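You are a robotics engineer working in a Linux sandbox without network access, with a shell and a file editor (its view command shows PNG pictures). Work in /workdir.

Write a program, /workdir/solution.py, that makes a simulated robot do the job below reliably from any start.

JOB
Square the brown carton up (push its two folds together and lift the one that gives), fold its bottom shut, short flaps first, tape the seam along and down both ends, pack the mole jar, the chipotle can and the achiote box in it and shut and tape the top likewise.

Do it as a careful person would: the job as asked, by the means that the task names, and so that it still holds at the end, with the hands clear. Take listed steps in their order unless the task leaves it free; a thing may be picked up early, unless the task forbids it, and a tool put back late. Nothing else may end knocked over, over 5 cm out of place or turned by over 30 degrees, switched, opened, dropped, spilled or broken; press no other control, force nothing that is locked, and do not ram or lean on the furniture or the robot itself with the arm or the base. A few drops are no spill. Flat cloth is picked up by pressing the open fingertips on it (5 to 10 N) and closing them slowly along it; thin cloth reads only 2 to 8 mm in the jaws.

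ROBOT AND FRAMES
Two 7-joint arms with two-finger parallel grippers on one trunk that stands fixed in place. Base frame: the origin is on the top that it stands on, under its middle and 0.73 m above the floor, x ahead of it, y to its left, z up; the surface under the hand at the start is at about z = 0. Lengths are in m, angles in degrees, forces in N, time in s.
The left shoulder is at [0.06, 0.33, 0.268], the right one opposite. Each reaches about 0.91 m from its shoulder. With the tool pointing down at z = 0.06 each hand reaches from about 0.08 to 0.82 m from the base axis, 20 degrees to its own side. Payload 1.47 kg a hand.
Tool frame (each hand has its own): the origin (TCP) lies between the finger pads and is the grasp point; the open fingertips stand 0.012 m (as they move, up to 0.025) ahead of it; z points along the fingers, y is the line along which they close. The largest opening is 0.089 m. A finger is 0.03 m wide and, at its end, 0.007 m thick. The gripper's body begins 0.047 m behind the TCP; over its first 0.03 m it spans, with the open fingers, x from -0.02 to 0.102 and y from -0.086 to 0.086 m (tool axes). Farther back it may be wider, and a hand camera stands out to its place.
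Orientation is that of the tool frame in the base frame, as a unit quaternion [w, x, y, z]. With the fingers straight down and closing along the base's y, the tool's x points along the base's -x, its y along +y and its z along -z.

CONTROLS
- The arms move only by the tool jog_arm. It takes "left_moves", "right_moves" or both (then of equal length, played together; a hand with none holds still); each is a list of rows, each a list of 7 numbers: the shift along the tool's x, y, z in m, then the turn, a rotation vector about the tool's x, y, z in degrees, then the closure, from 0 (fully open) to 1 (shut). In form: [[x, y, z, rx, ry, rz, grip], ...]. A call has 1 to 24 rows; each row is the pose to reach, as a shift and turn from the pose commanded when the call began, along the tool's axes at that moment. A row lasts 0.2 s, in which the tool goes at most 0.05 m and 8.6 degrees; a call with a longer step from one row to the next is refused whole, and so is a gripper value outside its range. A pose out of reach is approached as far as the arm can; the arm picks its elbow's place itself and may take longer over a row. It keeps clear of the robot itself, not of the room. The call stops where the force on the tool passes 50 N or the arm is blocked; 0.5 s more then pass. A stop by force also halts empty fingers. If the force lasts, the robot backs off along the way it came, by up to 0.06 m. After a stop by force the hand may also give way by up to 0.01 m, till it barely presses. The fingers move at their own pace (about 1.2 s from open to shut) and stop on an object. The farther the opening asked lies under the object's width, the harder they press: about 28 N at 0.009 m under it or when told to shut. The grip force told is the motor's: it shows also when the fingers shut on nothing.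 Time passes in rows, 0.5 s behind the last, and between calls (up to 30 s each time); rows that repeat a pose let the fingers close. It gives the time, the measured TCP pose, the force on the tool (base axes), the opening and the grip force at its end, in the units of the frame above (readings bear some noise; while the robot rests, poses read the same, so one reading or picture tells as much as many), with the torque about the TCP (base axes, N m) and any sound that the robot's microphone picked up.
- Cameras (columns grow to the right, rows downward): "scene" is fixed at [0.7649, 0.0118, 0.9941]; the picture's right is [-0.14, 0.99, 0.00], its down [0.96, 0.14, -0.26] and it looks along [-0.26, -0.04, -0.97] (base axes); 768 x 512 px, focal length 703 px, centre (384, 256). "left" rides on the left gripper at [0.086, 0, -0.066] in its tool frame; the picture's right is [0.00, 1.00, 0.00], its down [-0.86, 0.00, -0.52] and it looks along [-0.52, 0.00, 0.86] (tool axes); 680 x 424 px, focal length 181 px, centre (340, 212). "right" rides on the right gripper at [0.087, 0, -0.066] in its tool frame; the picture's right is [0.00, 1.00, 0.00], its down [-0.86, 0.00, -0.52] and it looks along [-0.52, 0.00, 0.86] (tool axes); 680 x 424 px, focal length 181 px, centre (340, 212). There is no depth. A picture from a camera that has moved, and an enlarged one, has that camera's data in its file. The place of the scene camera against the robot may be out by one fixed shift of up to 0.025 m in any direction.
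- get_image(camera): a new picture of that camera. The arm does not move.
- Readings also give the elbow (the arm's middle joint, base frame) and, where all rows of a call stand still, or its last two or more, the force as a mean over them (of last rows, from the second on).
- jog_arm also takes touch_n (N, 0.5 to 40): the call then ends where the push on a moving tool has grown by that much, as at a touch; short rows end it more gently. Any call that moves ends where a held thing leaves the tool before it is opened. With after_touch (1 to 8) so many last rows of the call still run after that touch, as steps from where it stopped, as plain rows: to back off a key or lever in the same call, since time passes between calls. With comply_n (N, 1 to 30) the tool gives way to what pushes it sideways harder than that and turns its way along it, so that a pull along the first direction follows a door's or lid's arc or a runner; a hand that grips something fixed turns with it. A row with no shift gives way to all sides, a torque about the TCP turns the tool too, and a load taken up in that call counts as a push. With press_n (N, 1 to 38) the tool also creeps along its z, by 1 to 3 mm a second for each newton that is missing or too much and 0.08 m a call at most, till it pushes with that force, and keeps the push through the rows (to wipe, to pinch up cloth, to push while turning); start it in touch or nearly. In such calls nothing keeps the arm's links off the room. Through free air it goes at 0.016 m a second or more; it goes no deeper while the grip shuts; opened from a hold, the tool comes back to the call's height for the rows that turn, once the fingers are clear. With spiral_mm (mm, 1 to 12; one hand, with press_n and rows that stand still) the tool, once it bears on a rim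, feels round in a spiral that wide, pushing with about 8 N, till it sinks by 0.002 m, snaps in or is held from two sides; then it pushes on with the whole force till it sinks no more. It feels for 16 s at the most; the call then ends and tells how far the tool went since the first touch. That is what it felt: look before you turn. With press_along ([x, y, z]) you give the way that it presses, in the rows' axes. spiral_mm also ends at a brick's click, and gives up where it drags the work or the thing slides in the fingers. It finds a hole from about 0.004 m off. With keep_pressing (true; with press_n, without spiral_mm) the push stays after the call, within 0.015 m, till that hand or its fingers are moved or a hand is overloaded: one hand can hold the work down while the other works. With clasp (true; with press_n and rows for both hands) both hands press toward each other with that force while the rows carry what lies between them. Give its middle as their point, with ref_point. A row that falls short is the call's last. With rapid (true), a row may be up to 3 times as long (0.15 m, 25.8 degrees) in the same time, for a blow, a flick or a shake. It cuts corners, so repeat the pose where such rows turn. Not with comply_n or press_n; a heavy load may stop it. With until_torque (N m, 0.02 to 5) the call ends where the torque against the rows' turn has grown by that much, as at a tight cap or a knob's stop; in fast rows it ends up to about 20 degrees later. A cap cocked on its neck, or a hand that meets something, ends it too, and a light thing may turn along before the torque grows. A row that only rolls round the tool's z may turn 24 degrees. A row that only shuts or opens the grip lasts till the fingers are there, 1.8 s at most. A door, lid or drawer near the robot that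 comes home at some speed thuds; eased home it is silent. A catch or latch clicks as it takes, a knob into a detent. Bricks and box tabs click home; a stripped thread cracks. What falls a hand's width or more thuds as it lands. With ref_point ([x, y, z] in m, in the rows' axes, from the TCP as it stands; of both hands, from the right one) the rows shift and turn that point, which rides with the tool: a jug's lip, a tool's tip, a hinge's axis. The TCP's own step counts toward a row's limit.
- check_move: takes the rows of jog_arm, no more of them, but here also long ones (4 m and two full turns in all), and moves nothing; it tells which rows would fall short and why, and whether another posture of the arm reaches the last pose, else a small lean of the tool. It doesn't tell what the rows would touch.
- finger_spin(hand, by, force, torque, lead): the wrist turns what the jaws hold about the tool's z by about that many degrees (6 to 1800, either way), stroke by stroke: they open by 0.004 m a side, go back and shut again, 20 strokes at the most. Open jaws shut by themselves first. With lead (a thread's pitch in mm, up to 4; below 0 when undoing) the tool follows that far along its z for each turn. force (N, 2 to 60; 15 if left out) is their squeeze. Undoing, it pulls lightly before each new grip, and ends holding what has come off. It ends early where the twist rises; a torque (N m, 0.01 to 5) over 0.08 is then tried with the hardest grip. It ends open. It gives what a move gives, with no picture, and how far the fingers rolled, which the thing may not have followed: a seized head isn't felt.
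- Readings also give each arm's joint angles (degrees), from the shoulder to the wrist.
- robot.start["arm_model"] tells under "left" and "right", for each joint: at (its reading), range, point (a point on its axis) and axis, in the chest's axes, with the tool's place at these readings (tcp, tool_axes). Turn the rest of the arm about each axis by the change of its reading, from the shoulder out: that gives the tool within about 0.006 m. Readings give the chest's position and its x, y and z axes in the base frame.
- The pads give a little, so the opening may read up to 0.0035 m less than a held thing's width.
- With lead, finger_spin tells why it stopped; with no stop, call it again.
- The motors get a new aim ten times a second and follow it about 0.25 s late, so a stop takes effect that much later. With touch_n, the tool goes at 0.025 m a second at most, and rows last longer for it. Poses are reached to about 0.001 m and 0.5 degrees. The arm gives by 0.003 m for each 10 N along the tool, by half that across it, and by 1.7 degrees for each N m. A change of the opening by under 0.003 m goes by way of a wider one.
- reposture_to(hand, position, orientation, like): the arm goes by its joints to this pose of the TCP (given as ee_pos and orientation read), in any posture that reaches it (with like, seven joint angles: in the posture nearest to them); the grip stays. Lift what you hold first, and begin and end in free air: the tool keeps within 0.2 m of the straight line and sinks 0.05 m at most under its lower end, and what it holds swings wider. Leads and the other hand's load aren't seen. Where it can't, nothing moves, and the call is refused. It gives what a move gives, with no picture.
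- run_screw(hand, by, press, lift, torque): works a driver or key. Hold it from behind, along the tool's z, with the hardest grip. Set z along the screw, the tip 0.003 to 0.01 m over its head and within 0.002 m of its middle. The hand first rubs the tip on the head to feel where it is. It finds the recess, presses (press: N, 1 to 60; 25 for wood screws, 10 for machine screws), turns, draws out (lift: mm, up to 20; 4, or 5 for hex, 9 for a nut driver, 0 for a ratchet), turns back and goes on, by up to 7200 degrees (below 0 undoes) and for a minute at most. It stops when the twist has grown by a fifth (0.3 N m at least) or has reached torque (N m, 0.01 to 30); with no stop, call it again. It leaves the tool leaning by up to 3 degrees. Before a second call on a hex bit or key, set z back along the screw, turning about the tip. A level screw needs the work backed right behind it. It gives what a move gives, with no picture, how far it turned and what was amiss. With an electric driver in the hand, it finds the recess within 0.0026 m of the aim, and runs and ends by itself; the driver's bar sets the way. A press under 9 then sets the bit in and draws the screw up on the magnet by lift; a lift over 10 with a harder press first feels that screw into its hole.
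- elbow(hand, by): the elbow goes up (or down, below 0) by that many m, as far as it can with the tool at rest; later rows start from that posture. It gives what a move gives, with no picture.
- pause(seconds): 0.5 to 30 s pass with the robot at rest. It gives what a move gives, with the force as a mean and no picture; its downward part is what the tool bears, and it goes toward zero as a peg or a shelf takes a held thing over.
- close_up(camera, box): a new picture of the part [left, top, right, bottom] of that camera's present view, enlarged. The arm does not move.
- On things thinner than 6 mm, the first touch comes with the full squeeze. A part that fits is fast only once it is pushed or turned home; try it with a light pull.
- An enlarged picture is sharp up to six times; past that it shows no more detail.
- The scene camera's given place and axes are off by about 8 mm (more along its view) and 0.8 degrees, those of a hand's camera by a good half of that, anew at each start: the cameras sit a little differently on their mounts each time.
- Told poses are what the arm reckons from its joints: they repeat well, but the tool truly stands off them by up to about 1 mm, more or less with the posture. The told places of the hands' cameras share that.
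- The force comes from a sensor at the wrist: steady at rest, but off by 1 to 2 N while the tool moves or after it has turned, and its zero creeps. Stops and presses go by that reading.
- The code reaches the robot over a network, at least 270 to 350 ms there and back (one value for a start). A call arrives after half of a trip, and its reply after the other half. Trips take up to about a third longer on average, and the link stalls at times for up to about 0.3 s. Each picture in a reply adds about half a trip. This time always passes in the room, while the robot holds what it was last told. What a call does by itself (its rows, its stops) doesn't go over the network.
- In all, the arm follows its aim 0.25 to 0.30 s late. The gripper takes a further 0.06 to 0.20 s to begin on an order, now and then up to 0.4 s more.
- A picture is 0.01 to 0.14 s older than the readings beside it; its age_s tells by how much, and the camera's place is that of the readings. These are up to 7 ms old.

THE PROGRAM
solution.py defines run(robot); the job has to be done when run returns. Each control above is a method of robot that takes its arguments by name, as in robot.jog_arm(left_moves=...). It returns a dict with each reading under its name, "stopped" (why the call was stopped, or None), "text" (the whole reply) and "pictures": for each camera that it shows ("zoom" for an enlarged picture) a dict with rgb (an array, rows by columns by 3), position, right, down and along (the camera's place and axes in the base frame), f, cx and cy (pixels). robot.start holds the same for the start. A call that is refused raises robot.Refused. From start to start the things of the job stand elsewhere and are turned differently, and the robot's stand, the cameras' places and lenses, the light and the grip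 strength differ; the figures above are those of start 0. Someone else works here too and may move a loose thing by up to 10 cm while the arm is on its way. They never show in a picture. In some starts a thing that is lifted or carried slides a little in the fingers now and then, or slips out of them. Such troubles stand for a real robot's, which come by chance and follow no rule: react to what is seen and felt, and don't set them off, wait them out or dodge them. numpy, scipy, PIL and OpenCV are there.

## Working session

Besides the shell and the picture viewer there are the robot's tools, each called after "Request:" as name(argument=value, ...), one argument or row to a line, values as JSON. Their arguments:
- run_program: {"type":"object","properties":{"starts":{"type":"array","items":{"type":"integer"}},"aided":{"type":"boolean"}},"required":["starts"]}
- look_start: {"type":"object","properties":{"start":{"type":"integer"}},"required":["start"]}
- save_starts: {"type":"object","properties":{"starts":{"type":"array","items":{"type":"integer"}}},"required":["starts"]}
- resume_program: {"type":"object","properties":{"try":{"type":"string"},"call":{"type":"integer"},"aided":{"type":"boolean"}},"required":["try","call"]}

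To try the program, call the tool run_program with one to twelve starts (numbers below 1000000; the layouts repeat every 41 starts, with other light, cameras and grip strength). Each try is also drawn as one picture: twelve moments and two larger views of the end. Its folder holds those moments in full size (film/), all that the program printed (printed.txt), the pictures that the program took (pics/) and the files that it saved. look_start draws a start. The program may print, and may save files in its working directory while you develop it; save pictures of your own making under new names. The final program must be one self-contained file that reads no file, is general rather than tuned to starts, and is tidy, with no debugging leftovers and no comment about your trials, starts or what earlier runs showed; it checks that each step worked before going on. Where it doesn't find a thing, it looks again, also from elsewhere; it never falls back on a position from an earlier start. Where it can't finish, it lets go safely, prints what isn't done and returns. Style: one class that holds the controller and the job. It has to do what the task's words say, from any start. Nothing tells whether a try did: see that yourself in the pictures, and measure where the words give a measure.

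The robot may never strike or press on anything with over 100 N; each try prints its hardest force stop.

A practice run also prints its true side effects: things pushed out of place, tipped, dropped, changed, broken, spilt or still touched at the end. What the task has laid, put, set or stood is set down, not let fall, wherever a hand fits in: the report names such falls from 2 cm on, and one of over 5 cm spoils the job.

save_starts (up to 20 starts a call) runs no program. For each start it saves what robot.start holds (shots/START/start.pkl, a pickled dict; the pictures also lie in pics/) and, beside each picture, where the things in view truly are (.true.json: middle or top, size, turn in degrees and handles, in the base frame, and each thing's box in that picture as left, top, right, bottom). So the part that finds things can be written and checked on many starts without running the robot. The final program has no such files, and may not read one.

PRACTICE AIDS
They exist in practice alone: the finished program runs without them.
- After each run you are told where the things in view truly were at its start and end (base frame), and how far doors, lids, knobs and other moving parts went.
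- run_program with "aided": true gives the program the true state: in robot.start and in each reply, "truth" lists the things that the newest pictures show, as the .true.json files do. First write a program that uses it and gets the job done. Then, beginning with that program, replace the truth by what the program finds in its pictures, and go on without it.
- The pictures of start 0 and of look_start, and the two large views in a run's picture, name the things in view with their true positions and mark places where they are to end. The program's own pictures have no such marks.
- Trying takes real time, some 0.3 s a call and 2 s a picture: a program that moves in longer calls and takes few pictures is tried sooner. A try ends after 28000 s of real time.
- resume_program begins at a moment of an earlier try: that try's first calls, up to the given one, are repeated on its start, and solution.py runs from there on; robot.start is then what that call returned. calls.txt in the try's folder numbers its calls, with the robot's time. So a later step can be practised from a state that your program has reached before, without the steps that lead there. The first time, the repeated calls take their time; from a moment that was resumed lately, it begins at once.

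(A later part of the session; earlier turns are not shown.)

Request:
run_program(
  starts=[4117,4158,4199,4240,4281,4171,4167,4145,4154,4161,4149,4143],
  aided=true,
)

```text
start 4117: the program ran to its end; ended at 86 s after 27 calls; force stops 0; side effects: none; picture: runs/069_start4117/film.png
truly, at the start (base frame, m): mole jar middle [0.292, 0.611, 0.038], turned -29.0 degrees; brown carton inside top [0.543, 0.254, 0.089], turned 156.0 degrees; chipotle can middle [0.232, 0.537, 0.027], turned -47.0 degrees; achiote box middle [0.171, 0.464, 0.019], turned -35.0 degrees; dial middle [-0.141, 0.651, 0.218], turned to 0.0 degrees (shut 0.0, open 355.0); kitchen timer middle [-0.141, 0.651, 0.187], turned 125.0 degrees; brown carton left top flap middle [0.52, 0.117, 0.009], turned to 0.0 degrees (shut 90.0, open 0.0); brown carton front top flap middle [0.487, 0.128, 0.002], turned to 0.0 degrees (shut 90.0, open 0.0); carton leaflet middle [0.195, 0.039, 0.133], turned 137.0 degrees; brown carton left wall middle [0.557, 0.199, 0.009], turned to 2.0 degrees (shut 90.0, open 0.0); red tape gun middle [0.701, 0.025, 0.029], turned -130.0 degrees; brown carton back top flap middle [0.332, 0.198, 0.012], turned to 0.0 degrees (shut 90.0, open 0.0); brown carton right top flap middle [0.301, 0.216, 0.005], turned to -0.0 degrees (shut 90.0, open 0.0); brown carton back wall middle [0.37, 0.283, 0.012], turned to 178.0 degrees (shut 90.0, open 0.0); aluminum tray middle [0.232, 0.537, 0.007], turned -39.0 degrees; left drawer middle [-0.152, 0.902, 0.024], slid to 0.0 (shut 0.0, open 0.38)
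truly, at the end (base frame, m): brown carton middle [0.525, 0.214, 0.002], turned 156.0 degrees; mole jar middle [0.292, 0.611, 0.038], turned -29.0 degrees; brown carton inside top [0.543, 0.254, 0.089], turned 156.0 degrees; chipotle can middle [0.232, 0.537, 0.027], turned -47.0 degrees; achiote box middle [0.171, 0.464, 0.019], turned -35.0 degrees; brown carton left wall middle [0.557, 0.199, 0.009], turned to 2.0 degrees (shut 90.0, open 0.0); brown carton left bottom flap middle [0.594, 0.281, 0.009], turned to 0.0 degrees (shut 90.0, open 0.0); brown carton front bottom flap middle [0.564, 0.299, 0.002], turned to 0.0 degrees (shut 90.0, open 0.0); brown carton back wall middle [0.37, 0.283, 0.012], turned to 178.0 degrees (shut 90.0, open 0.0); brown carton back bottom flap middle [0.409, 0.369, 0.012], turned to 0.0 degrees (shut 90.0, open 0.0); brown carton left top flap middle [0.52, 0.117, 0.009], turned to 0.0 degrees (shut 90.0, open 0.0); brown carton front top flap middle [0.487, 0.128, 0.002], turned to 0.0 degrees (shut 90.0, open 0.0); brown carton back top flap middle [0.332, 0.198, 0.012], turned to 0.0 degrees (shut 90.0, open 0.0); brown carton right top flap middle [0.301, 0.216, 0.005], turned to -0.0 degrees (shut 90.0, open 0.0)
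truly, parts that move: dial turns from 0 (shut) to 355 (open) degrees: 0 at the start, 0 to 0 on the way, 0 at the end; brown carton left top flap turns from 90 (shut) to 0 (open) degrees: 0 at the start, 0 to 0 on the way, 0 at the end; brown carton front top flap turns from 90 (shut) to 0 (open) degrees: 0 at the start, 0 to 0 on the way, 0 at the end; brown carton left wall turns from 90 (shut) to 0 (open) degrees: 2 at the start, 2 to 2 on the way, 2 at the end; brown carton back top flap turns from 90 (shut) to 0 (open) degrees: 0 at the start, 0 to 0 on the way, 0 at the end; brown carton right top flap turns from 90 (shut) to 0 (open) degrees: -0 at the start, -0 to -0 on the way, -0 at the end; brown carton back wall turns from 90 (shut) to 0 (open) degrees: 178 at the start, 178 to 178 on the way, 178 at the end; left drawer slides from 0 (shut) to 380 (open) mm: 0 at the start, 0 to 0 on the way, 0 at the end
[0] call 2: there is no free way for the left arm (stand_back>reach>route>route>route>route)
[0] call 6: there is no free way for the left arm (stand_back>reach>route>route>route>route)
[0] call 10: there is no free way for the left arm (stand_back>reach>route>route>route>route)
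[0] call 14: there is no free way for the left arm (stand_back>reach>route>route>route>route)
[0] call 24: the mole jar is not to be seen ()
last step 0

start 4158: the program ran to its end; ended at 379 s after 159 calls; force stops 2, the hardest at 68 N; side effects: none; picture: runs/069_start4158/film.png
truly, at the start (base frame, m): mole jar middle [0.292, 0.611, 0.038], turned -29.0 degrees; brown carton inside top [0.543, 0.254, 0.089], turned 156.0 degrees; chipotle can middle [0.232, 0.537, 0.027], turned -47.0 degrees; achiote box middle [0.171, 0.464, 0.019], turned -35.0 degrees; dial middle [-0.141, 0.651, 0.218], turned to 0.0 degrees (shut 0.0, open 355.0); kitchen timer middle [-0.141, 0.651, 0.187], turned 125.0 degrees; brown carton left top flap middle [0.52, 0.117, 0.009], turned to 0.0 degrees (shut 90.0, open 0.0); brown carton front top flap middle [0.487, 0.128, 0.002], turned to 0.0 degrees (shut 90.0, open 0.0); carton leaflet middle [0.195, 0.039, 0.133], turned 137.0 degrees; red tape gun middle [0.701, 0.025, 0.029], turned -130.0 degrees; brown carton left wall middle [0.557, 0.199, 0.009], turned to 2.0 degrees (shut 90.0, open 0.0); brown carton back top flap middle [0.332, 0.198, 0.012], turned to 0.0 degrees (shut 90.0, open 0.0); brown carton right top flap middle [0.301, 0.216, 0.005], turned to -0.0 degrees (shut 90.0, open 0.0); left drawer middle [-0.152, 0.902, 0.024], slid to 0.0 (shut 0.0, open 0.38); aluminum tray middle [0.232, 0.537, 0.007], turned -39.0 degrees; white plate middle [-0.329, 0.803, 0.18], turned 135.0 degrees
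truly, at the end (base frame, m): brown carton middle [0.434, 0.29, 0.002], turned 85.0 degrees; mole jar middle [0.292, 0.611, 0.038], turned -29.0 degrees; chipotle can middle [0.232, 0.537, 0.027], turned -47.0 degrees; achiote box middle [0.171, 0.464, 0.019], turned -35.0 degrees; brown carton back bottom flap middle [0.526, 0.271, 0.175], turned to 0.0 degrees (shut 90.0, open 0.0); brown carton back wall middle [0.433, 0.279, 0.175], turned to 86.4 degrees (shut 90.0, open 0.0); brown carton right bottom flap middle [0.533, 0.398, 0.088], turned to -0.0 degrees (shut 90.0, open 0.0); brown carton right wall middle [0.444, 0.406, 0.089], turned to 93.6 degrees (shut 90.0, open 0.0); brown carton back top flap middle [0.339, 0.287, 0.175], turned to 0.0 degrees (shut 90.0, open 0.0); brown carton right top flap middle [0.354, 0.414, 0.088], turned to -0.0 degrees (shut 90.0, open 0.0); brown carton left bottom flap middle [0.512, 0.155, 0.088], turned to 0.0 degrees (shut 90.0, open 0.0); brown carton left wall middle [0.423, 0.163, 0.088], turned to 93.6 degrees (shut 90.0, open 0.0); brown carton front bottom flap middle [0.527, 0.282, 0.002], turned to 0.2 degrees (shut 90.0, open 0.0); brown carton left top flap middle [0.333, 0.171, 0.088], turned to 0.0 degrees (shut 90.0, open 0.0)
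truly, parts that move: dial turns from 0 (shut) to 355 (open) degrees: 0 at the start, 0 to 0 on the way, 0 at the end; brown carton left top flap turns from 90 (shut) to 0 (open) degrees: 0 at the start, 0 to 0 on the way, 0 at the end; brown carton front top flap turns from 90 (shut) to 0 (open) degrees: 0 at the start, 0 to 0.1 on the way, 0 at the end; brown carton left wall turns from 90 (shut) to 0 (open) degrees: 2 at the start, 2 to 135 on the way, 93.6 at the end; brown carton back top flap turns from 90 (shut) to 0 (open) degrees: 0 at the start, 0 to 0 on the way, 0 at the end; brown carton right top flap turns from 90 (shut) to 0 (open) degrees: -0 at the start, -0 to -0 on the way, -0 at the end; left drawer slides from 0 (shut) to 380 (open) mm: 0 at the start, 0 to 0 on the way, 0 at the end; brown carton back bottom flap turns from 90 (shut) to 0 (open) degrees: 0 at the start, 0 to 0 on the way, 0 at the end
[1] call 38: the right arm has no room to work (raise_walls>approach>reach)
[1] call 60: the right arm has no room to work (raise_walls>approach>reach)
[1] call 82: the right arm has no room to work (raise_walls>approach>reach)
[1] call 105: the right arm has no room to work (raise_walls>approach>reach)
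[1] call 154: the carton does not stay square ()
last step 1

start 4199: the program ran to its end; ended at 395 s after 144 calls; force stops 4, the hardest at 77 N; side effects: none; picture: runs/069_start4199/film.png
truly, at the start (base frame, m): mole jar middle [0.292, 0.611, 0.038], turned -29.0 degrees; brown carton inside top [0.543, 0.254, 0.089], turned 156.0 degrees; chipotle can middle [0.232, 0.537, 0.027], turned -47.0 degrees; achiote box middle [0.171, 0.464, 0.019], turned -35.0 degrees; dial middle [-0.141, 0.651, 0.218], turned to 0.0 degrees (shut 0.0, open 355.0); kitchen timer middle [-0.141, 0.651, 0.187], turned 125.0 degrees; brown carton left top flap middle [0.52, 0.117, 0.009], turned to 0.0 degrees (shut 90.0, open 0.0); brown carton front top flap middle [0.487, 0.128, 0.002], turned to 0.0 degrees (shut 90.0, open 0.0); carton leaflet middle [0.195, 0.039, 0.133], turned 137.0 degrees; red tape gun middle [0.701, 0.025, 0.029], turned -130.0 degrees; brown carton left wall middle [0.557, 0.199, 0.009], turned to 2.0 degrees (shut 90.0, open 0.0); brown carton back top flap middle [0.332, 0.198, 0.012], turned to 0.0 degrees (shut 90.0, open 0.0); brown carton right top flap middle [0.301, 0.216, 0.005], turned to -0.0 degrees (shut 90.0, open 0.0); left drawer middle [-0.152, 0.902, 0.024], slid to 0.0 (shut 0.0, open 0.38); aluminum tray middle [0.232, 0.537, 0.007], turned -39.0 degrees; brown carton back wall middle [0.37, 0.283, 0.012], turned to 178.0 degrees (shut 90.0, open 0.0)
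truly, at the end (base frame, m): brown carton middle [0.455, 0.242, 0.002], turned 116.0 degrees; mole jar middle [0.292, 0.611, 0.038], turned -29.0 degrees; chipotle can middle [0.232, 0.537, 0.027], turned -47.0 degrees; achiote box middle [0.171, 0.464, 0.019], turned -35.0 degrees; brown carton back bottom flap middle [0.545, 0.273, 0.175], turned to 0.1 degrees (shut 90.0, open 0.0); brown carton back wall middle [0.46, 0.232, 0.175], turned to 86.2 degrees (shut 90.0, open 0.0); brown carton right bottom flap middle [0.485, 0.386, 0.088], turned to -0.0 degrees (shut 90.0, open 0.0); brown carton right wall middle [0.405, 0.347, 0.089], turned to 93.8 degrees (shut 90.0, open 0.0); brown carton back top flap middle [0.376, 0.191, 0.175], turned to 0.0 degrees (shut 90.0, open 0.0); brown carton right top flap middle [0.324, 0.308, 0.088], turned to -0.0 degrees (shut 90.0, open 0.0); brown carton front bottom flap middle [0.54, 0.283, 0.002], turned to 0.1 degrees (shut 90.0, open 0.0); brown carton left bottom flap middle [0.592, 0.167, 0.088], turned to -0.0 degrees (shut 90.0, open 0.0); brown carton left wall middle [0.511, 0.128, 0.088], turned to 93.8 degrees (shut 90.0, open 0.0); brown carton left top flap middle [0.43, 0.089, 0.088], turned to 0.3 degrees (shut 90.0, open 0.0)
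truly, parts that move: dial turns from 0 (shut) to 355 (open) degrees: 0 at the start, 0 to 0 on the way, 0 at the end; brown carton left top flap turns from 90 (shut) to 0 (open) degrees: 0 at the start, 0 to 0.3 on the way, 0.3 at the end; brown carton front top flap turns from 90 (shut) to 0 (open) degrees: 0 at the start, 0 to 0.1 on the way, 0.1 at the end; brown carton left wall turns from 90 (shut) to 0 (open) degrees: 2 at the start, 2 to 135 on the way, 93.8 at the end; brown carton back top flap turns from 90 (shut) to 0 (open) degrees: 0 at the start, 0 to 0 on the way, 0 at the end; brown carton right top flap turns from 90 (shut) to 0 (open) degrees: -0 at the start, -0 to -0 on the way, -0 at the end; left drawer slides from 0 (shut) to 380 (open) mm: 0 at the start, 0 to 0 on the way, 0 at the end; brown carton back wall turns from 90 (shut) to 0 (open) degrees: 178 at the start, 45 to 178 on the way, 86.2 at the end
[1] call 34: the right arm has no room to work (raise_walls>approach>reach)
[1] call 57: the right arm has no room to work (raise_walls>approach>reach)
[1] call 107: the carton does not stay square ()
[1] call 111: the right arm has no room to work (raise_walls>approach>reach)
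[1] call 139: the carton does not stay square ()
last step 1

start 4240: the program ran to its end; ended at 420 s after 164 calls; force stops 0; side effects: none; picture: runs/069_start4240/film.png
truly, at the start (base frame, m): mole jar middle [0.292, 0.611, 0.038], turned -29.0 degrees; brown carton inside top [0.543, 0.254, 0.089], turned 156.0 degrees; chipotle can middle [0.232, 0.537, 0.027], turned -47.0 degrees; achiote box middle [0.171, 0.464, 0.019], turned -35.0 degrees; brown carton left top flap middle [0.52, 0.117, 0.009], turned to 0.0 degrees (shut 90.0, open 0.0); brown carton front top flap middle [0.487, 0.128, 0.002], turned to 0.0 degrees (shut 90.0, open 0.0); red tape gun middle [0.701, 0.025, 0.029], turned -130.0 degrees; brown carton left wall middle [0.557, 0.199, 0.009], turned to 2.0 degrees (shut 90.0, open 0.0); carton leaflet middle [0.195, 0.039, 0.133], turned 137.0 degrees; aluminum tray middle [0.232, 0.537, 0.007], turned -39.0 degrees; brown carton back top flap middle [0.332, 0.198, 0.012], turned to 0.0 degrees (shut 90.0, open 0.0); brown carton right top flap middle [0.301, 0.216, 0.005], turned to -0.0 degrees (shut 90.0, open 0.0); brown carton left bottom flap middle [0.594, 0.281, 0.009], turned to 0.0 degrees (shut 90.0, open 0.0); brown carton back wall middle [0.37, 0.283, 0.012], turned to 178.0 degrees (shut 90.0, open 0.0); brown carton front bottom flap middle [0.564, 0.299, 0.002], turned to 0.0 degrees (shut 90.0, open 0.0)
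truly, at the end (base frame, m): brown carton middle [0.433, 0.29, 0.002], turned 105.0 degrees; mole jar middle [0.292, 0.611, 0.038], turned -29.0 degrees; brown carton inside top [0.476, 0.301, 0.089], turned 105.0 degrees; chipotle can middle [0.232, 0.537, 0.027], turned -47.0 degrees; achiote box middle [0.171, 0.464, 0.019], turned -35.0 degrees; brown carton back bottom flap middle [0.485, 0.46, 0.081], turned to 0.0 degrees (shut 90.0, open 0.0); brown carton back wall middle [0.394, 0.437, 0.081], turned to 153.5 degrees (shut 90.0, open 0.0); brown carton right bottom flap middle [0.47, 0.503, 0.04], turned to -0.0 degrees (shut 90.0, open 0.0); brown carton back top flap middle [0.303, 0.413, 0.081], turned to 0.0 degrees (shut 90.0, open 0.0); brown carton right wall middle [0.383, 0.48, 0.04], turned to 26.5 degrees (shut 90.0, open 0.0); brown carton left bottom flap middle [0.531, 0.269, 0.043], turned to 0.0 degrees (shut 90.0, open 0.0); brown carton left wall middle [0.444, 0.246, 0.043], turned to 26.5 degrees (shut 90.0, open 0.0); brown carton right top flap middle [0.296, 0.457, 0.04], turned to -0.0 degrees (shut 90.0, open 0.0); brown carton front bottom flap middle [0.523, 0.313, 0.002], turned to 0.1 degrees (shut 90.0, open 0.0); brown carton left top flap middle [0.357, 0.223, 0.043], turned to 0.0 degrees (shut 90.0, open 0.0); brown carton front top flap middle [0.342, 0.266, 0.002], turned to 0.0 degrees (shut 90.0, open 0.0)
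truly, parts that move: brown carton left top flap turns from 90 (shut) to 0 (open) degrees: 0 at the start, 0 to 0 on the way, 0 at the end; brown carton front top flap turns from 90 (shut) to 0 (open) degrees: 0 at the start, 0 to 0 on the way, 0 at the end; brown carton left wall turns from 90 (shut) to 0 (open) degrees: 2 at the start, 2 to 90.9 on the way, 26.5 at the end; brown carton back top flap turns from 90 (shut) to 0 (open) degrees: 0 at the start, 0 to 0 on the way, 0 at the end; brown carton right top flap turns from 90 (shut) to 0 (open) degrees: -0 at the start, -0 to -0 on the way, -0 at the end; brown carton left bottom flap turns from 90 (shut) to 0 (open) degrees: 0 at the start, 0 to 0 on the way, 0 at the end; brown carton back wall turns from 90 (shut) to 0 (open) degrees: 178 at the start, 89.1 to 178 on the way, 153.5 at the end; brown carton front bottom flap turns from 90 (shut) to 0 (open) degrees: 0 at the start, 0 to 0.1 on the way, 0.1 at the end
[1] call 31: the right arm has no room to work (raise_walls>approach>reach)
[1] call 53: the right arm has no room to work (raise_walls>approach>reach)
[1] call 104: the carton does not stay square ()
[1] call 132: the carton does not stay square ()
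[1] call 160: the carton does not stay square ()
last step 1

start 4281: the program ran to its end; ended at 447 s after 182 calls; force stops 6, the hardest at 81 N; side effects: none; picture: runs/069_start4281/film.png
truly, at the start (base frame, m): mole jar middle [0.292, 0.611, 0.038], turned -29.0 degrees; brown carton inside top [0.543, 0.254, 0.089], turned 156.0 degrees; chipotle can middle [0.232, 0.537, 0.027], turned -47.0 degrees; achiote box middle [0.171, 0.464, 0.019], turned -35.0 degrees; dial middle [-0.141, 0.651, 0.218], turned to 0.0 degrees (shut 0.0, open 355.0); kitchen timer middle [-0.141, 0.651, 0.187], turned 125.0 degrees; brown carton left top flap middle [0.52, 0.117, 0.009], turned to 0.0 degrees (shut 90.0, open 0.0); brown carton front top flap middle [0.487, 0.128, 0.002], turned to 0.0 degrees (shut 90.0, open 0.0); carton leaflet middle [0.195, 0.039, 0.133], turned 137.0 degrees; red tape gun middle [0.701, 0.025, 0.029], turned -130.0 degrees; brown carton left wall middle [0.557, 0.199, 0.009], turned to 2.0 degrees (shut 90.0, open 0.0); brown carton back top flap middle [0.332, 0.198, 0.012], turned to 0.0 degrees (shut 90.0, open 0.0); brown carton right top flap middle [0.301, 0.216, 0.005], turned to -0.0 degrees (shut 90.0, open 0.0); brown carton back wall middle [0.37, 0.283, 0.012], turned to 178.0 degrees (shut 90.0, open 0.0); brown carton left bottom flap middle [0.594, 0.281, 0.009], turned to 0.0 degrees (shut 90.0, open 0.0); brown carton front bottom flap middle [0.564, 0.299, 0.002], turned to 0.0 degrees (shut 90.0, open 0.0)
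truly, at the end (base frame, m): brown carton middle [0.475, 0.299, 0.002], turned 113.0 degrees; mole jar middle [0.292, 0.611, 0.038], turned -29.0 degrees; chipotle can middle [0.232, 0.537, 0.027], turned -47.0 degrees; achiote box middle [0.171, 0.464, 0.019], turned -35.0 degrees; brown carton back bottom flap middle [0.565, 0.325, 0.175], turned to 0.1 degrees (shut 90.0, open 0.0); brown carton back wall middle [0.479, 0.288, 0.175], turned to 86.1 degrees (shut 90.0, open 0.0); brown carton right bottom flap middle [0.511, 0.441, 0.088], turned to -0.0 degrees (shut 90.0, open 0.0); brown carton back top flap middle [0.393, 0.25, 0.174], turned to 1.4 degrees (shut 90.0, open 0.0); brown carton right wall middle [0.428, 0.405, 0.089], turned to 93.9 degrees (shut 90.0, open 0.0); brown carton right top flap middle [0.346, 0.368, 0.088], turned to 1.5 degrees (shut 90.0, open 0.0); brown carton left bottom flap middle [0.608, 0.217, 0.088], turned to -0.0 degrees (shut 90.0, open 0.0); brown carton left wall middle [0.526, 0.181, 0.088], turned to 93.9 degrees (shut 90.0, open 0.0); brown carton front bottom flap middle [0.561, 0.336, 0.002], turned to 0.1 degrees (shut 90.0, open 0.0); brown carton left top flap middle [0.443, 0.146, 0.088], turned to 0.0 degrees (shut 90.0, open 0.0); brown carton front top flap middle [0.389, 0.261, 0.002], turned to 0.1 degrees (shut 90.0, open 0.0)
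truly, parts that move: dial turns from 0 (shut) to 355 (open) degrees: 0 at the start, 0 to 0 on the way, 0 at the end; brown carton left top flap turns from 90 (shut) to 0 (open) degrees: 0 at the start, 0 to 0 on the way, 0 at the end; brown carton front top flap turns from 90 (shut) to 0 (open) degrees: 0 at the start, 0 to 0.1 on the way, 0.1 at the end; brown carton left wall turns from 90 (shut) to 0 (open) degrees: 2 at the start, 2 to 135 on the way, 93.9 at the end; brown carton back top flap turns from 90 (shut) to 0 (open) degrees: 0 at the start, 0 to 1.4 on the way, 1.4 at the end; brown carton right top flap turns from 90 (shut) to 0 (open) degrees: -0 at the start, -0 to 1.9 on the way, 1.5 at the end; brown carton back wall turns from 90 (shut) to 0 (open) degrees: 178 at the start, 45 to 178 on the way, 86.1 at the end; brown carton left bottom flap turns from 90 (shut) to 0 (open) degrees: 0 at the start, 0 to 0 on the way, -0 at the end
[1] call 31: the right arm has no room to work (raise_walls>approach>reach)
[1] call 62: the right arm has no room to work (raise_walls>approach>reach)
[1] call 120: the carton does not stay square ()
[1] call 149: the carton does not stay square ()
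[1] call 178: the carton does not stay square ()
last step 1

start 4171: the program ran to its end; ended at 1462 s after 741 calls; force stops 0; side effects: none; picture: runs/069_start4171/film.png
truly, at the start (base frame, m): mole jar middle [0.611, 0.219, 0.038], turned 88.0 degrees; brown carton inside top [0.735, -0.2, 0.089], turned 98.0 degrees; chipotle can middle [0.704, 0.199, 0.027], turned 70.0 degrees; achiote box middle [0.797, 0.179, 0.019], turned 82.0 degrees; kitchen scale tare button middle [0.382, 0.631, 0.189], slid to -0.0 (shut 0.0, open 0.002); kitchen scale middle [0.3, 0.57, 0.179], turned 94.0 degrees; carton leaflet middle [0.383, -0.134, 0.133], turned 100.0 degrees; dial middle [0.56, 0.56, 0.218], turned to 0.0 degrees (shut 0.0, open 355.0); kitchen timer middle [0.56, 0.56, 0.187], turned 80.0 degrees; white plate middle [0.535, 0.8, 0.18], turned 90.0 degrees; brown carton back top flap middle [0.573, -0.052, 0.012], turned to 0.0 degrees (shut 90.0, open 0.0); brown carton front top flap middle [0.598, -0.22, 0.002], turned to 0.0 degrees (shut 90.0, open 0.0); brown carton left top flap middle [0.607, -0.255, 0.009], turned to 0.0 degrees (shut 90.0, open 0.0); brown carton right top flap middle [0.572, -0.017, 0.005], turned to -0.0 degrees (shut 90.0, open 0.0); brown carton back wall middle [0.666, -0.039, 0.012], turned to 178.0 degrees (shut 90.0, open 0.0); brown carton left wall middle [0.696, -0.241, 0.009], turned to 2.0 degrees (shut 90.0, open 0.0)
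truly, at the end (base frame, m): brown carton middle [0.607, -0.108, 0.052], turned 122.0 degrees; brown carton right top flap middle [0.639, 0.008, 0.099], turned to 90.1 degrees (shut 90.0, open 0.0); brown carton right wall middle [0.615, 0.044, 0.052], turned to 88.1 degrees (shut 90.0, open 0.0); brown carton back top flap middle [0.715, -0.034, 0.103], turned to 89.9 degrees (shut 90.0, open 0.0); brown carton left top flap middle [0.72, -0.127, 0.099], turned to 89.8 degrees (shut 90.0, open 0.0); brown carton front top flap middle [0.644, -0.085, 0.103], turned to 90.1 degrees (shut 90.0, open 0.0); brown carton left wall middle [0.743, -0.163, 0.052], turned to 88.1 degrees (shut 90.0, open 0.0); aluminum tray middle [0.704, 0.199, 0.007], turned 78.0 degrees; red tape gun middle [0.718, -0.475, 0.029], turned -174.0 degrees; brown carton back wall middle [0.752, -0.012, 0.052], turned to 91.9 degrees (shut 90.0, open 0.0); carton leaflet middle [0.383, -0.134, 0.133], turned 100.0 degrees; dial middle [0.56, 0.56, 0.218], turned to 0.0 degrees (shut 0.0, open 355.0); kitchen timer middle [0.56, 0.56, 0.187], turned 80.0 degrees
truly, parts that move: kitchen scale tare button slides from 0 (shut) to 2 (open) mm: -0 at the start, -0 to -0 on the way, -0 at the end; dial turns from 0 (shut) to 355 (open) degrees: 0 at the start, 0 to 0 on the way, 0 at the end; brown carton back top flap turns from 90 (shut) to 0 (open) degrees: 0 at the start, -1.5 to 90.3 on the way, 89.9 at the end; brown carton front top flap turns from 90 (shut) to 0 (open) degrees: 0 at the start, -1.1 to 90.1 on the way, 90.1 at the end; brown carton left top flap turns from 90 (shut) to 0 (open) degrees: 0 at the start, 0 to 143.3 on the way, 89.8 at the end; brown carton right top flap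 turns from 90 (shut) to 0 (open) degrees: -0 at the start, -0 to 148.2 on the way, 90.1 at the end; brown carton back wall turns from 90 (shut) to 0 (open) degrees: 178 at the start, 45 to 178 on the way, 91.9 at the end; brown carton left wall turns from 90 (shut) to 0 (open) degrees: 2 at the start, 2 to 135 on the way, 88.1 at the end
[6] call 155: the tape gun has slipped from the fingers (_gun>take_gun>shift>go>move>settle>move>check_held)
[18] call 630: the right arm has no room to work (set_for_tape>swivel>carry>approach>reach)
[18] call 630: the right arm has no room to work (set_for_tape>swivel>carry>approach>reach)
last step 20

start 4167: the program ran to its end; ended at 1287 s after 681 calls; force stops 0; side effects: none; picture: runs/069_start4167/film.png
truly, at the start (base frame, m): mole jar middle [0.539, 0.3, 0.038], turned 79.0 degrees; brown carton inside top [0.653, -0.239, 0.089], turned 90.0 degrees; chipotle can middle [0.627, 0.266, 0.027], turned 61.0 degrees; achiote box middle [0.716, 0.232, 0.019], turned 73.0 degrees; brown carton left top flap middle [0.518, -0.275, 0.009], turned to 0.0 degrees (shut 90.0, open 0.0); brown carton front top flap middle [0.514, -0.24, 0.002], turned to 0.0 degrees (shut 90.0, open 0.0); carton leaflet middle [0.242, -0.013, 0.133], turned 70.0 degrees; brown carton back top flap middle [0.513, -0.07, 0.012], turned to 0.0 degrees (shut 90.0, open 0.0); aluminum tray middle [0.627, 0.266, 0.007], turned 69.0 degrees; brown carton left wall middle [0.608, -0.275, 0.009], turned to 2.0 degrees (shut 90.0, open 0.0); brown carton back wall middle [0.607, -0.07, 0.012], turned to 178.0 degrees (shut 90.0, open 0.0); dial middle [0.46, 0.56, 0.218], turned to 0.0 degrees (shut 0.0, open 355.0);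 kitchen timer middle [0.46, 0.56, 0.187], turned 80.0 degrees; brown carton left bottom flap middle [0.698, -0.274, 0.009], turned to 0.0 degrees (shut 90.0, open 0.0); brown carton front bottom flap middle [0.702, -0.239, 0.002], turned to 0.0 degrees (shut 90.0, open 0.0); red tape gun middle [0.601, -0.48, 0.029], turned -166.0 degrees
truly, at the end (base frame, m): brown carton middle [0.37, -0.242, 0.052], turned 109.0 degrees; brown carton left top flap middle [0.476, -0.285, 0.098], turned to 91.4 degrees (shut 90.0, open 0.0); brown carton back top flap middle [0.491, -0.193, 0.103], turned to 90.2 degrees (shut 90.0, open 0.0); brown carton front top flap middle [0.411, -0.227, 0.103], turned to 90.1 degrees (shut 90.0, open 0.0); brown carton left wall middle [0.492, -0.325, 0.052], turned to 88.1 degrees (shut 90.0, open 0.0); brown carton right top flap middle [0.426, -0.136, 0.099], turned to 90.2 degrees (shut 90.0, open 0.0); brown carton back wall middle [0.532, -0.179, 0.052], turned to 91.9 degrees (shut 90.0, open 0.0); red tape gun middle [0.604, -0.481, 0.029], turned -166.0 degrees; aluminum tray middle [0.627, 0.266, 0.007], turned 69.0 degrees; brown carton right wall middle [0.41, -0.095, 0.052], turned to 88.1 degrees (shut 90.0, open 0.0); carton leaflet middle [0.242, -0.013, 0.133], turned 70.0 degrees
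truly, parts that move: brown carton left top flap turns from 90 (shut) to 0 (open) degrees: 0 at the start, 0 to 150.8 on the way, 91.4 at the end; brown carton front top flap turns from 90 (shut) to 0 (open) degrees: 0 at the start, -0.1 to 90.3 on the way, 90.1 at the end; brown carton back top flap turns from 90 (shut) to 0 (open) degrees: 0 at the start, -1.5 to 90.3 on the way, 90.2 at the end; brown carton left wall turns from 90 (shut) to 0 (open) degrees: 2 at the start, 2 to 135.1 on the way, 88.1 at the end; brown carton back wall turns from 90 (shut) to 0 (open) degrees: 178 at the start, 45 to 178 on the way, 91.9 at the end; dial turns from 0 (shut) to 355 (open) degrees: 0 at the start, 0 to 0 on the way, 0 at the end; brown carton left bottom flap turns from 90 (shut) to 0 (open) degrees: 0 at the start, 0 to 148.6 on the way, 89.7 at the end; brown carton front bottom flap turns from 90 (shut) to 0 (open) degrees: 0 at the start, 0 to 90.3 on the way, 90 at the end
last step 20

start 4145: the program ran to its end; ended at 1283 s after 705 calls; force stops 0; side effects: none; picture: runs/069_start4145/film.png
truly, at the start (base frame, m): mole jar middle [0.583, 0.303, 0.038], turned -56.0 degrees; brown carton inside top [0.569, -0.19, 0.089], turned 65.0 degrees; chipotle can middle [0.496, 0.265, 0.027], turned -74.0 degrees; achiote box middle [0.409, 0.227, 0.019], turned -62.0 degrees; carton leaflet middle [0.254, -0.122, 0.133], turned 91.0 degrees; brown carton left top flap middle [0.432, -0.165, 0.009], turned to 0.0 degrees (shut 90.0, open 0.0); brown carton left wall middle [0.514, -0.203, 0.009], turned to 2.0 degrees (shut 90.0, open 0.0); brown carton front top flap middle [0.443, -0.131, 0.002], turned to 0.0 degrees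 (shut 90.0, open 0.0); brown carton left bottom flap middle [0.595, -0.241, 0.009], turned to 0.0 degrees (shut 90.0, open 0.0); brown carton back top flap middle [0.515, 0.023, 0.012], turned to 0.0 degrees (shut 90.0, open 0.0); brown carton front bottom flap middle [0.613, -0.21, 0.002], turned to 0.0 degrees (shut 90.0, open 0.0); aluminum tray middle [0.496, 0.265, 0.007], turned -66.0 degrees; red tape gun middle [0.551, -0.452, 0.029], turned -165.0 degrees; brown carton back wall middle [0.6, -0.017, 0.012], turned to 178.0 degrees (shut 90.0, open 0.0); brown carton back bottom flap middle [0.685, -0.056, 0.012], turned to 0.0 degrees (shut 90.0, open 0.0)
truly, at the end (base frame, m): brown carton middle [0.397, -0.14, 0.052], turned 102.0 degrees; brown carton left top flap middle [0.496, -0.196, 0.099], turned to 90.4 degrees (shut 90.0, open 0.0); brown carton left wall middle [0.507, -0.238, 0.052], turned to 87.9 degrees (shut 90.0, open 0.0); brown carton front top flap middle [0.439, -0.131, 0.103], turned to 90.0 degrees (shut 90.0, open 0.0); brown carton right top flap middle [0.466, -0.042, 0.099], turned to 89.9 degrees (shut 90.0, open 0.0); brown carton back top flap middle [0.523, -0.107, 0.103], turned to 90.0 degrees (shut 90.0, open 0.0); brown carton right wall middle [0.455, 0.0, 0.052], turned to 87.9 degrees (shut 90.0, open 0.0); red tape gun middle [0.554, -0.462, 0.029], turned -162.0 degrees; aluminum tray middle [0.496, 0.265, 0.007], turned -66.0 degrees; brown carton back wall middle [0.565, -0.098, 0.052], turned to 92.1 degrees (shut 90.0, open 0.0); carton leaflet middle [0.254, -0.122, 0.133], turned 91.0 degrees; dial middle [0.41, 0.56, 0.218], turned to 0.0 degrees (shut 0.0, open 355.0); kitchen timer middle [0.41, 0.56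, 0.187], turned 80.0 degrees
truly, parts that move: brown carton left top flap turns from 90 (shut) to 0 (open) degrees: 0 at the start, 0 to 148.8 on the way, 90.4 at the end; brown carton left wall turns from 90 (shut) to 0 (open) degrees: 2 at the start, 2 to 135.1 on the way, 87.9 at the end; brown carton front top flap turns from 90 (shut) to 0 (open) degrees: 0 at the start, -0.5 to 90.2 on the way, 90 at the end; brown carton left bottom flap turns from 90 (shut) to 0 (open) degrees: 0 at the start, 0 to 148.9 on the way, 89.7 at the end; brown carton back top flap turns from 90 (shut) to 0 (open) degrees: 0 at the start, -1.8 to 90.3 on the way, 90 at the end; brown carton front bottom flap turns from 90 (shut) to 0 (open) degrees: 0 at the start, 0 to 90.3 on the way, 90 at the end; brown carton back wall turns from 90 (shut) to 0 (open) degrees: 178 at the start, 45 to 178 on the way, 92.1 at the end; brown carton back bottom flap turns from 90 (shut) to 0 (open) degrees: 0 at the start, 0 to 90.3 on the way, 90 at the end
[6] call 167: the tape gun has slipped from the fingers (ing_gun>reach>glide>go>move>settle>move>check_held)
last step 20

start 4154: the program ran to its end; ended at 415 s after 228 calls; force stops 0; side effects: none; picture: runs/069_start4154/film.png
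truly, at the start (base frame, m): mole jar middle [0.544, 0.225, 0.038], turned 93.0 degrees; brown carton inside top [0.644, -0.178, 0.089], turned 99.0 degrees; chipotle can middle [0.639, 0.213, 0.027], turned 75.0 degrees; achiote box middle [0.733, 0.201, 0.019], turned 87.0 degrees; dial middle [0.46, 0.56, 0.218], turned to 0.0 degrees (shut 0.0, open 355.0); kitchen scale tare button middle [0.282, 0.631, 0.189], slid to -0.0 (shut 0.0, open 0.002); kitchen timer middle [0.46, 0.56, 0.187], turned 80.0 degrees; kitchen scale middle [0.2, 0.57, 0.179], turned 94.0 degrees; white plate middle [0.435, 0.8, 0.18], turned 90.0 degrees; brown carton front top flap middle [0.507, -0.2, 0.002], turned to 0.0 degrees (shut 90.0, open 0.0); brown carton left top flap middle [0.517, -0.234, 0.009], turned to 0.0 degrees (shut 90.0, open 0.0); carton leaflet middle [0.262, -0.031, 0.133], turned 87.0 degrees; brown carton back top flap middle [0.481, -0.032, 0.012], turned to 0.0 degrees (shut 90.0, open 0.0); brown carton left wall middle [0.606, -0.22, 0.009], turned to 2.0 degrees (shut 90.0, open 0.0); brown carton right top flap middle [0.479, 0.004, 0.005], turned to -0.0 degrees (shut 90.0, open 0.0); brown carton back wall middle [0.574, -0.017, 0.012], turned to 178.0 degrees (shut 90.0, open 0.0)
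truly, at the end (base frame, m): brown carton middle [0.566, -0.105, 0.137], turned 102.0 degrees; mole jar middle [0.544, 0.225, 0.038], turned 93.0 degrees; brown carton inside top [0.481, -0.123, 0.181], turned 102.0 degrees; chipotle can middle [0.639, 0.213, 0.027], turned 75.0 degrees; achiote box middle [0.733, 0.201, 0.019], turned 87.0 degrees; brown carton left bottom flap middle [0.498, -0.197, 0.183], turned to 90.9 degrees (shut 90.0, open 0.0); brown carton left wall middle [0.505, -0.239, 0.137], turned to 88.0 degrees (shut 90.0, open 0.0); dial middle [0.46, 0.56, 0.218], turned to 0.0 degrees (shut 0.0, open 355.0); red tape gun middle [0.677, -0.35, 0.049], turned -164.0 degrees; brown carton back bottom flap middle [0.437, -0.126, 0.187], turned to 90.3 degrees (shut 90.0, open 0.0); brown carton right wall middle [0.455, -0.001, 0.137], turned to 88.0 degrees (shut 90.0, open 0.0); kitchen timer middle [0.46, 0.56, 0.187], turned 80.0 degrees; brown carton front bottom flap middle [0.524, -0.114, 0.187], turned to 90.2 degrees (shut 90.0, open 0.0); brown carton right bottom flap middle [0.463, -0.043, 0.182], turned to 91.3 degrees (shut 90.0, open 0.0); brown carton left top flap middle [0.505, -0.239, 0.047], turned to -0.0 degrees (shut 90.0, open 0.0); brown carton back wall middle [0.395, -0.135, 0.137], turned to 92.0 degrees (shut 90.0, open 0.0)
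truly, parts that move: dial turns from 0 (shut) to 355 (open) degrees: 0 at the start, 0 to 0 on the way, 0 at the end; kitchen scale tare button slides from 0 (shut) to 2 (open) mm: -0 at the start, -0 to -0 on the way, -0 at the end; brown carton front top flap turns from 90 (shut) to 0 (open) degrees: 0 at the start, -0.4 to 0.9 on the way, 0.5 at the end; brown carton left top flap turns from 90 (shut) to 0 (open) degrees: 0 at the start, 0 to 0 on the way, -0 at the end; brown carton back top flap turns from 90 (shut) to 0 (open) degrees: 0 at the start, 0 to 1.6 on the way, 0.4 at the end; brown carton left wall turns from 90 (shut) to 0 (open) degrees: 2 at the start, 2 to 135 on the way, 88 at the end; brown carton right top flap turns from 90 (shut) to 0 (open) degrees: -0 at the start, -0 to -0 on the way, -0 at the end; brown carton back wall turns from 90 (shut) to 0 (open) degrees: 178 at the start, 45 to 178 on the way, 92 at the end
[6] call 149: the tape gun has slipped from the fingers (_gun>take_gun>shift>go>move>settle>move>check_held)
[6] call 193: the tape gun has slipped from the fingers (eturn_gun>put_back>set_down>reach>swing>check_held)
[6] call 205: the right arm has no room to work (return_gun>right_the_gun>approach>reach)
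[6] call 215: the right arm has no room to work (return_gun>right_the_gun>approach>reach)
[6] call 225: the right arm has no room to work (return_gun>right_the_gun>approach>reach)
last step 6

start 4161: the program ran to its end; ended at 1166 s after 628 calls; force stops 0; side effects: none; picture: runs/069_start4161/film.png
truly, at the start (base frame, m): mole jar middle [0.35, 0.309, 0.038], turned 108.0 degrees; brown carton inside top [0.588, -0.063, 0.089], turned 86.0 degrees; chipotle can middle [0.444, 0.322, 0.027], turned 90.0 degrees; achiote box middle [0.538, 0.335, 0.019], turned 102.0 degrees; aluminum tray middle [0.444, 0.322, 0.007], turned 98.0 degrees; carton leaflet middle [0.206, -0.039, 0.133], turned 80.0 degrees; brown carton back top flap middle [0.461, 0.116, 0.012], turned to 0.0 degrees (shut 90.0, open 0.0); brown carton left top flap middle [0.452, -0.089, 0.009], turned to 0.0 degrees (shut 90.0, open 0.0); brown carton front top flap middle [0.45, -0.054, 0.002], turned to 0.0 degrees (shut 90.0, open 0.0); brown carton back wall middle [0.555, 0.11, 0.012], turned to 178.0 degrees (shut 90.0, open 0.0); brown carton left wall middle [0.542, -0.095, 0.009], turned to 2.0 degrees (shut 90.0, open 0.0); brown carton back bottom flap middle [0.649, 0.104, 0.012], turned to 0.0 degrees (shut 90.0, open 0.0); brown carton left bottom flap middle [0.631, -0.101, 0.009], turned to 0.0 degrees (shut 90.0, open 0.0); brown carton front bottom flap middle [0.638, -0.066, 0.002], turned to 0.0 degrees (shut 90.0, open 0.0); red tape gun middle [0.501, -0.388, 0.029], turned 163.0 degrees
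truly, at the end (base frame, m): brown carton middle [0.419, -0.069, 0.052], turned 94.0 degrees; brown carton right top flap middle [0.501, 0.019, 0.098], turned to 90.9 degrees (shut 90.0, open 0.0); brown carton left top flap middle [0.509, -0.139, 0.099], turned to 90.2 degrees (shut 90.0, open 0.0); brown carton right wall middle [0.497, 0.061, 0.052], turned to 88.0 degrees (shut 90.0, open 0.0); red tape gun middle [0.502, -0.388, 0.029], turned 164.0 degrees; brown carton left wall middle [0.514, -0.182, 0.052], turned to 88.0 degrees (shut 90.0, open 0.0); brown carton back top flap middle [0.549, -0.054, 0.103], turned to 90.0 degrees (shut 90.0, open 0.0); brown carton front top flap middle [0.462, -0.066, 0.103], turned to 90.1 degrees (shut 90.0, open 0.0); brown carton back wall middle [0.592, -0.051, 0.052], turned to 92.0 degrees (shut 90.0, open 0.0); aluminum tray middle [0.444, 0.322, 0.007], turned 98.0 degrees; carton leaflet middle [0.206, -0.039, 0.133], turned 80.0 degrees
truly, parts that move: brown carton back top flap turns from 90 (shut) to 0 (open) degrees: 0 at the start, -1.1 to 90.3 on the way, 90 at the end; brown carton left top flap turns from 90 (shut) to 0 (open) degrees: 0 at the start, 0 to 148.3 on the way, 90.2 at the end; brown carton front top flap turns from 90 (shut) to 0 (open) degrees: 0 at the start, -2.4 to 90.3 on the way, 90.1 at the end; brown carton back wall turns from 90 (shut) to 0 (open) degrees: 178 at the start, 45 to 178 on the way, 92 at the end; brown carton left wall turns from 90 (shut) to 0 (open) degrees: 2 at the start, 2 to 135.1 on the way, 88 at the end; brown carton back bottom flap turns from 90 (shut) to 0 (open) degrees: 0 at the start, 0 to 90.3 on the way, 90 at the end; brown carton left bottom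 flap turns from 90 (shut) to 0 (open) degrees: 0 at the start, 0 to 151 on the way, 89.7 at the end; brown carton front bottom flap turns from 90 (shut) to 0 (open) degrees: 0 at the start, 0 to 90.2 on the way, 90 at the end
last step 20

start 4149: the program ran to its end; ended at 1192 s after 656 calls; force stops 0; side effects: none; picture: runs/069_start4149/film.png
truly, at the start (base frame, m): mole jar middle [0.373, 0.339, 0.038], turned 105.0 degrees; brown carton inside top [0.613, -0.049, 0.089], turned 96.0 degrees; chipotle can middle [0.468, 0.348, 0.027], turned 87.0 degrees; achiote box middle [0.562, 0.357, 0.019], turned 99.0 degrees; carton leaflet middle [0.274, -0.092, 0.133], turned 84.0 degrees; brown carton left top flap middle [0.483, -0.098, 0.009], turned to 0.0 degrees (shut 90.0, open 0.0); brown carton front top flap middle [0.475, -0.064, 0.002], turned to 0.0 degrees (shut 90.0, open 0.0); brown carton left wall middle [0.572, -0.088, 0.009], turned to 2.0 degrees (shut 90.0, open 0.0); brown carton back top flap middle [0.456, 0.105, 0.012], turned to 0.0 degrees (shut 90.0, open 0.0); aluminum tray middle [0.468, 0.348, 0.007], turned 95.0 degrees; brown carton left bottom flap middle [0.662, -0.079, 0.009], turned to 0.0 degrees (shut 90.0, open 0.0); brown carton back wall middle [0.55, 0.115, 0.012], turned to 178.0 degrees (shut 90.0, open 0.0); brown carton front bottom flap middle [0.662, -0.043, 0.002], turned to 0.0 degrees (shut 90.0, open 0.0); brown carton back bottom flap middle [0.643, 0.126, 0.012], turned to 0.0 degrees (shut 90.0, open 0.0); dial middle [0.41, 0.61, 0.218], turned to 0.0 degrees (shut 0.0, open 355.0); kitchen timer middle [0.41, 0.61, 0.187], turned 80.0 degrees
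truly, at the end (base frame, m): brown carton middle [0.432, -0.087, 0.052], turned 101.0 degrees; brown carton right top flap middle [0.503, 0.01, 0.099], turned to 89.9 degrees (shut 90.0, open 0.0); brown carton left top flap middle [0.53, -0.145, 0.098], turned to 91.5 degrees (shut 90.0, open 0.0); brown carton right wall middle [0.494, 0.052, 0.052], turned to 87.9 degrees (shut 90.0, open 0.0); brown carton left wall middle [0.539, -0.187, 0.052], turned to 87.9 degrees (shut 90.0, open 0.0); brown carton back top flap middle [0.559, -0.057, 0.103], turned to 90.0 degrees (shut 90.0, open 0.0); red tape gun middle [0.557, -0.455, 0.029], turned 161.0 degrees; brown carton front top flap middle [0.474, -0.079, 0.103], turned to 90.0 degrees (shut 90.0, open 0.0); brown carton back wall middle [0.601, -0.049, 0.052], turned to 92.1 degrees (shut 90.0, open 0.0); aluminum tray middle [0.468, 0.348, 0.007], turned 95.0 degrees; carton leaflet middle [0.274, -0.092, 0.133], turned 84.0 degrees
truly, parts that move: brown carton left top flap turns from 90 (shut) to 0 (open) degrees: 0 at the start, 0 to 150.3 on the way, 91.5 at the end; brown carton front top flap turns from 90 (shut) to 0 (open) degrees: 0 at the start, -1.1 to 90 on the way, 90 at the end; brown carton left wall turns from 90 (shut) to 0 (open) degrees: 2 at the start, 2 to 135.1 on the way, 87.9 at the end; brown carton back top flap turns from 90 (shut) to 0 (open) degrees: 0 at the start, -1.4 to 90.3 on the way, 90 at the end; brown carton left bottom flap turns from 90 (shut) to 0 (open) degrees: 0 at the start, 0 to 147.2 on the way, 89.7 at the end; brown carton back wall turns from 90 (shut) to 0 (open) degrees: 178 at the start, 45 to 178 on the way, 92.1 at the end; brown carton front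 bottom flap turns from 90 (shut) to 0 (open) degrees: 0 at the start, 0 to 90.2 on the way, 90 at the end; brown carton back bottom flap turns from 90 (shut) to 0 (open) degrees: 0 at the start, 0 to 90.3 on the way, 90 at the end
last step 20

start 4143: the program ran to its end; ended at 1451 s after 794 calls; force stops 0; side effects: none; picture: runs/069_start4143/film.png
truly, at the start (base frame, m): mole jar middle [0.406, 0.332, 0.038], turned 85.0 degrees; brown carton inside top [0.585, -0.178, 0.089], turned 93.0 degrees; chipotle can middle [0.498, 0.308, 0.027], turned 67.0 degrees; achiote box middle [0.589, 0.283, 0.019], turned 79.0 degrees; brown carton left top flap middle [0.453, -0.219, 0.009], turned to 0.0 degrees (shut 90.0, open 0.0); brown carton front top flap middle [0.447, -0.184, 0.002], turned to 0.0 degrees (shut 90.0, open 0.0); carton leaflet middle [0.239, -0.087, 0.133], turned 85.0 degrees; brown carton left wall middle [0.543, -0.215, 0.009], turned to 2.0 degrees (shut 90.0, open 0.0); brown carton back top flap middle [0.439, -0.015, 0.012], turned to 0.0 degrees (shut 90.0, open 0.0); brown carton back wall middle [0.533, -0.01, 0.012], turned to 178.0 degrees (shut 90.0, open 0.0); brown carton left bottom flap middle [0.632, -0.21, 0.009], turned to 0.0 degrees (shut 90.0, open 0.0); brown carton front bottom flap middle [0.635, -0.175, 0.002], turned to 0.0 degrees (shut 90.0, open 0.0); brown carton back bottom flap middle [0.626, -0.005, 0.012], turned to 0.0 degrees (shut 90.0, open 0.0); aluminum tray middle [0.498, 0.308, 0.007], turned 75.0 degrees; red tape gun middle [0.554, -0.447, 0.029], turned -180.0 degrees
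truly, at the end (base frame, m): brown carton middle [0.388, -0.171, 0.052], turned 101.0 degrees; brown carton left top flap middle [0.486, -0.229, 0.099], turned to 90.0 degrees (shut 90.0, open 0.0); brown carton left wall middle [0.496, -0.271, 0.052], turned to 88.2 degrees (shut 90.0, open 0.0); brown carton front top flap middle [0.43, -0.163, 0.103], turned to 90.3 degrees (shut 90.0, open 0.0); brown carton back top flap middle [0.515, -0.141, 0.103], turned to 90.0 degrees (shut 90.0, open 0.0); brown carton right top flap middle [0.458, -0.074, 0.099], turned to 90.8 degrees (shut 90.0, open 0.0); brown carton back wall middle [0.557, -0.133, 0.052], turned to 91.8 degrees (shut 90.0, open 0.0); brown carton right wall middle [0.449, -0.032, 0.052], turned to 88.2 degrees (shut 90.0, open 0.0); red tape gun middle [0.558, -0.471, 0.029], turned -176.0 degrees; aluminum tray middle [0.498, 0.308, 0.007], turned 75.0 degrees; carton leaflet middle [0.239, -0.087, 0.133], turned 85.0 degrees
truly, parts that move: brown carton left top flap turns from 90 (shut) to 0 (open) degrees: 0 at the start, 0 to 148.2 on the way, 90 at the end; brown carton front top flap turns from 90 (shut) to 0 (open) degrees: 0 at the start, -1.1 to 90.3 on the way, 90.3 at the end; brown carton left wall turns from 90 (shut) to 0 (open) degrees: 2 at the start, 2 to 135.1 on the way, 88.2 at the end; brown carton back top flap turns from 90 (shut) to 0 (open) degrees: 0 at the start, -1.3 to 90.3 on the way, 90 at the end; brown carton back wall turns from 90 (shut) to 0 (open) degrees: 178 at the start, 45 to 178 on the way, 91.8 at the end; brown carton left bottom flap turns from 90 (shut) to 0 (open) degrees: 0 at the start, 0 to 147.5 on the way, 89.7 at the end; brown carton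 front bottom flap turns from 90 (shut) to 0 (open) degrees: 0 at the start, 0 to 90.3 on the way, 90 at the end; brown carton back bottom flap turns from 90 (shut) to 0 (open) degrees: 0 at the start, 0 to 90.3 on the way, 90 at the end
[1] call 19: a finger has come off its fold (raise_walls>push)
[1] call 35: a finger has come off its fold (raise_walls>push)
[6] call 183: the tape gun has slipped from the fingers (n>put_back>set_down>reach>glide>go>move>check_held)
[8] call 320: the tape gun has slipped from the fingers (ing_gun>reach>glide>go>move>settle>move>check_held)
[19] call 726: the tape gun has slipped from the fingers (ing_gun>reach>glide>go>move>settle>move>check_held)
last step 20
```

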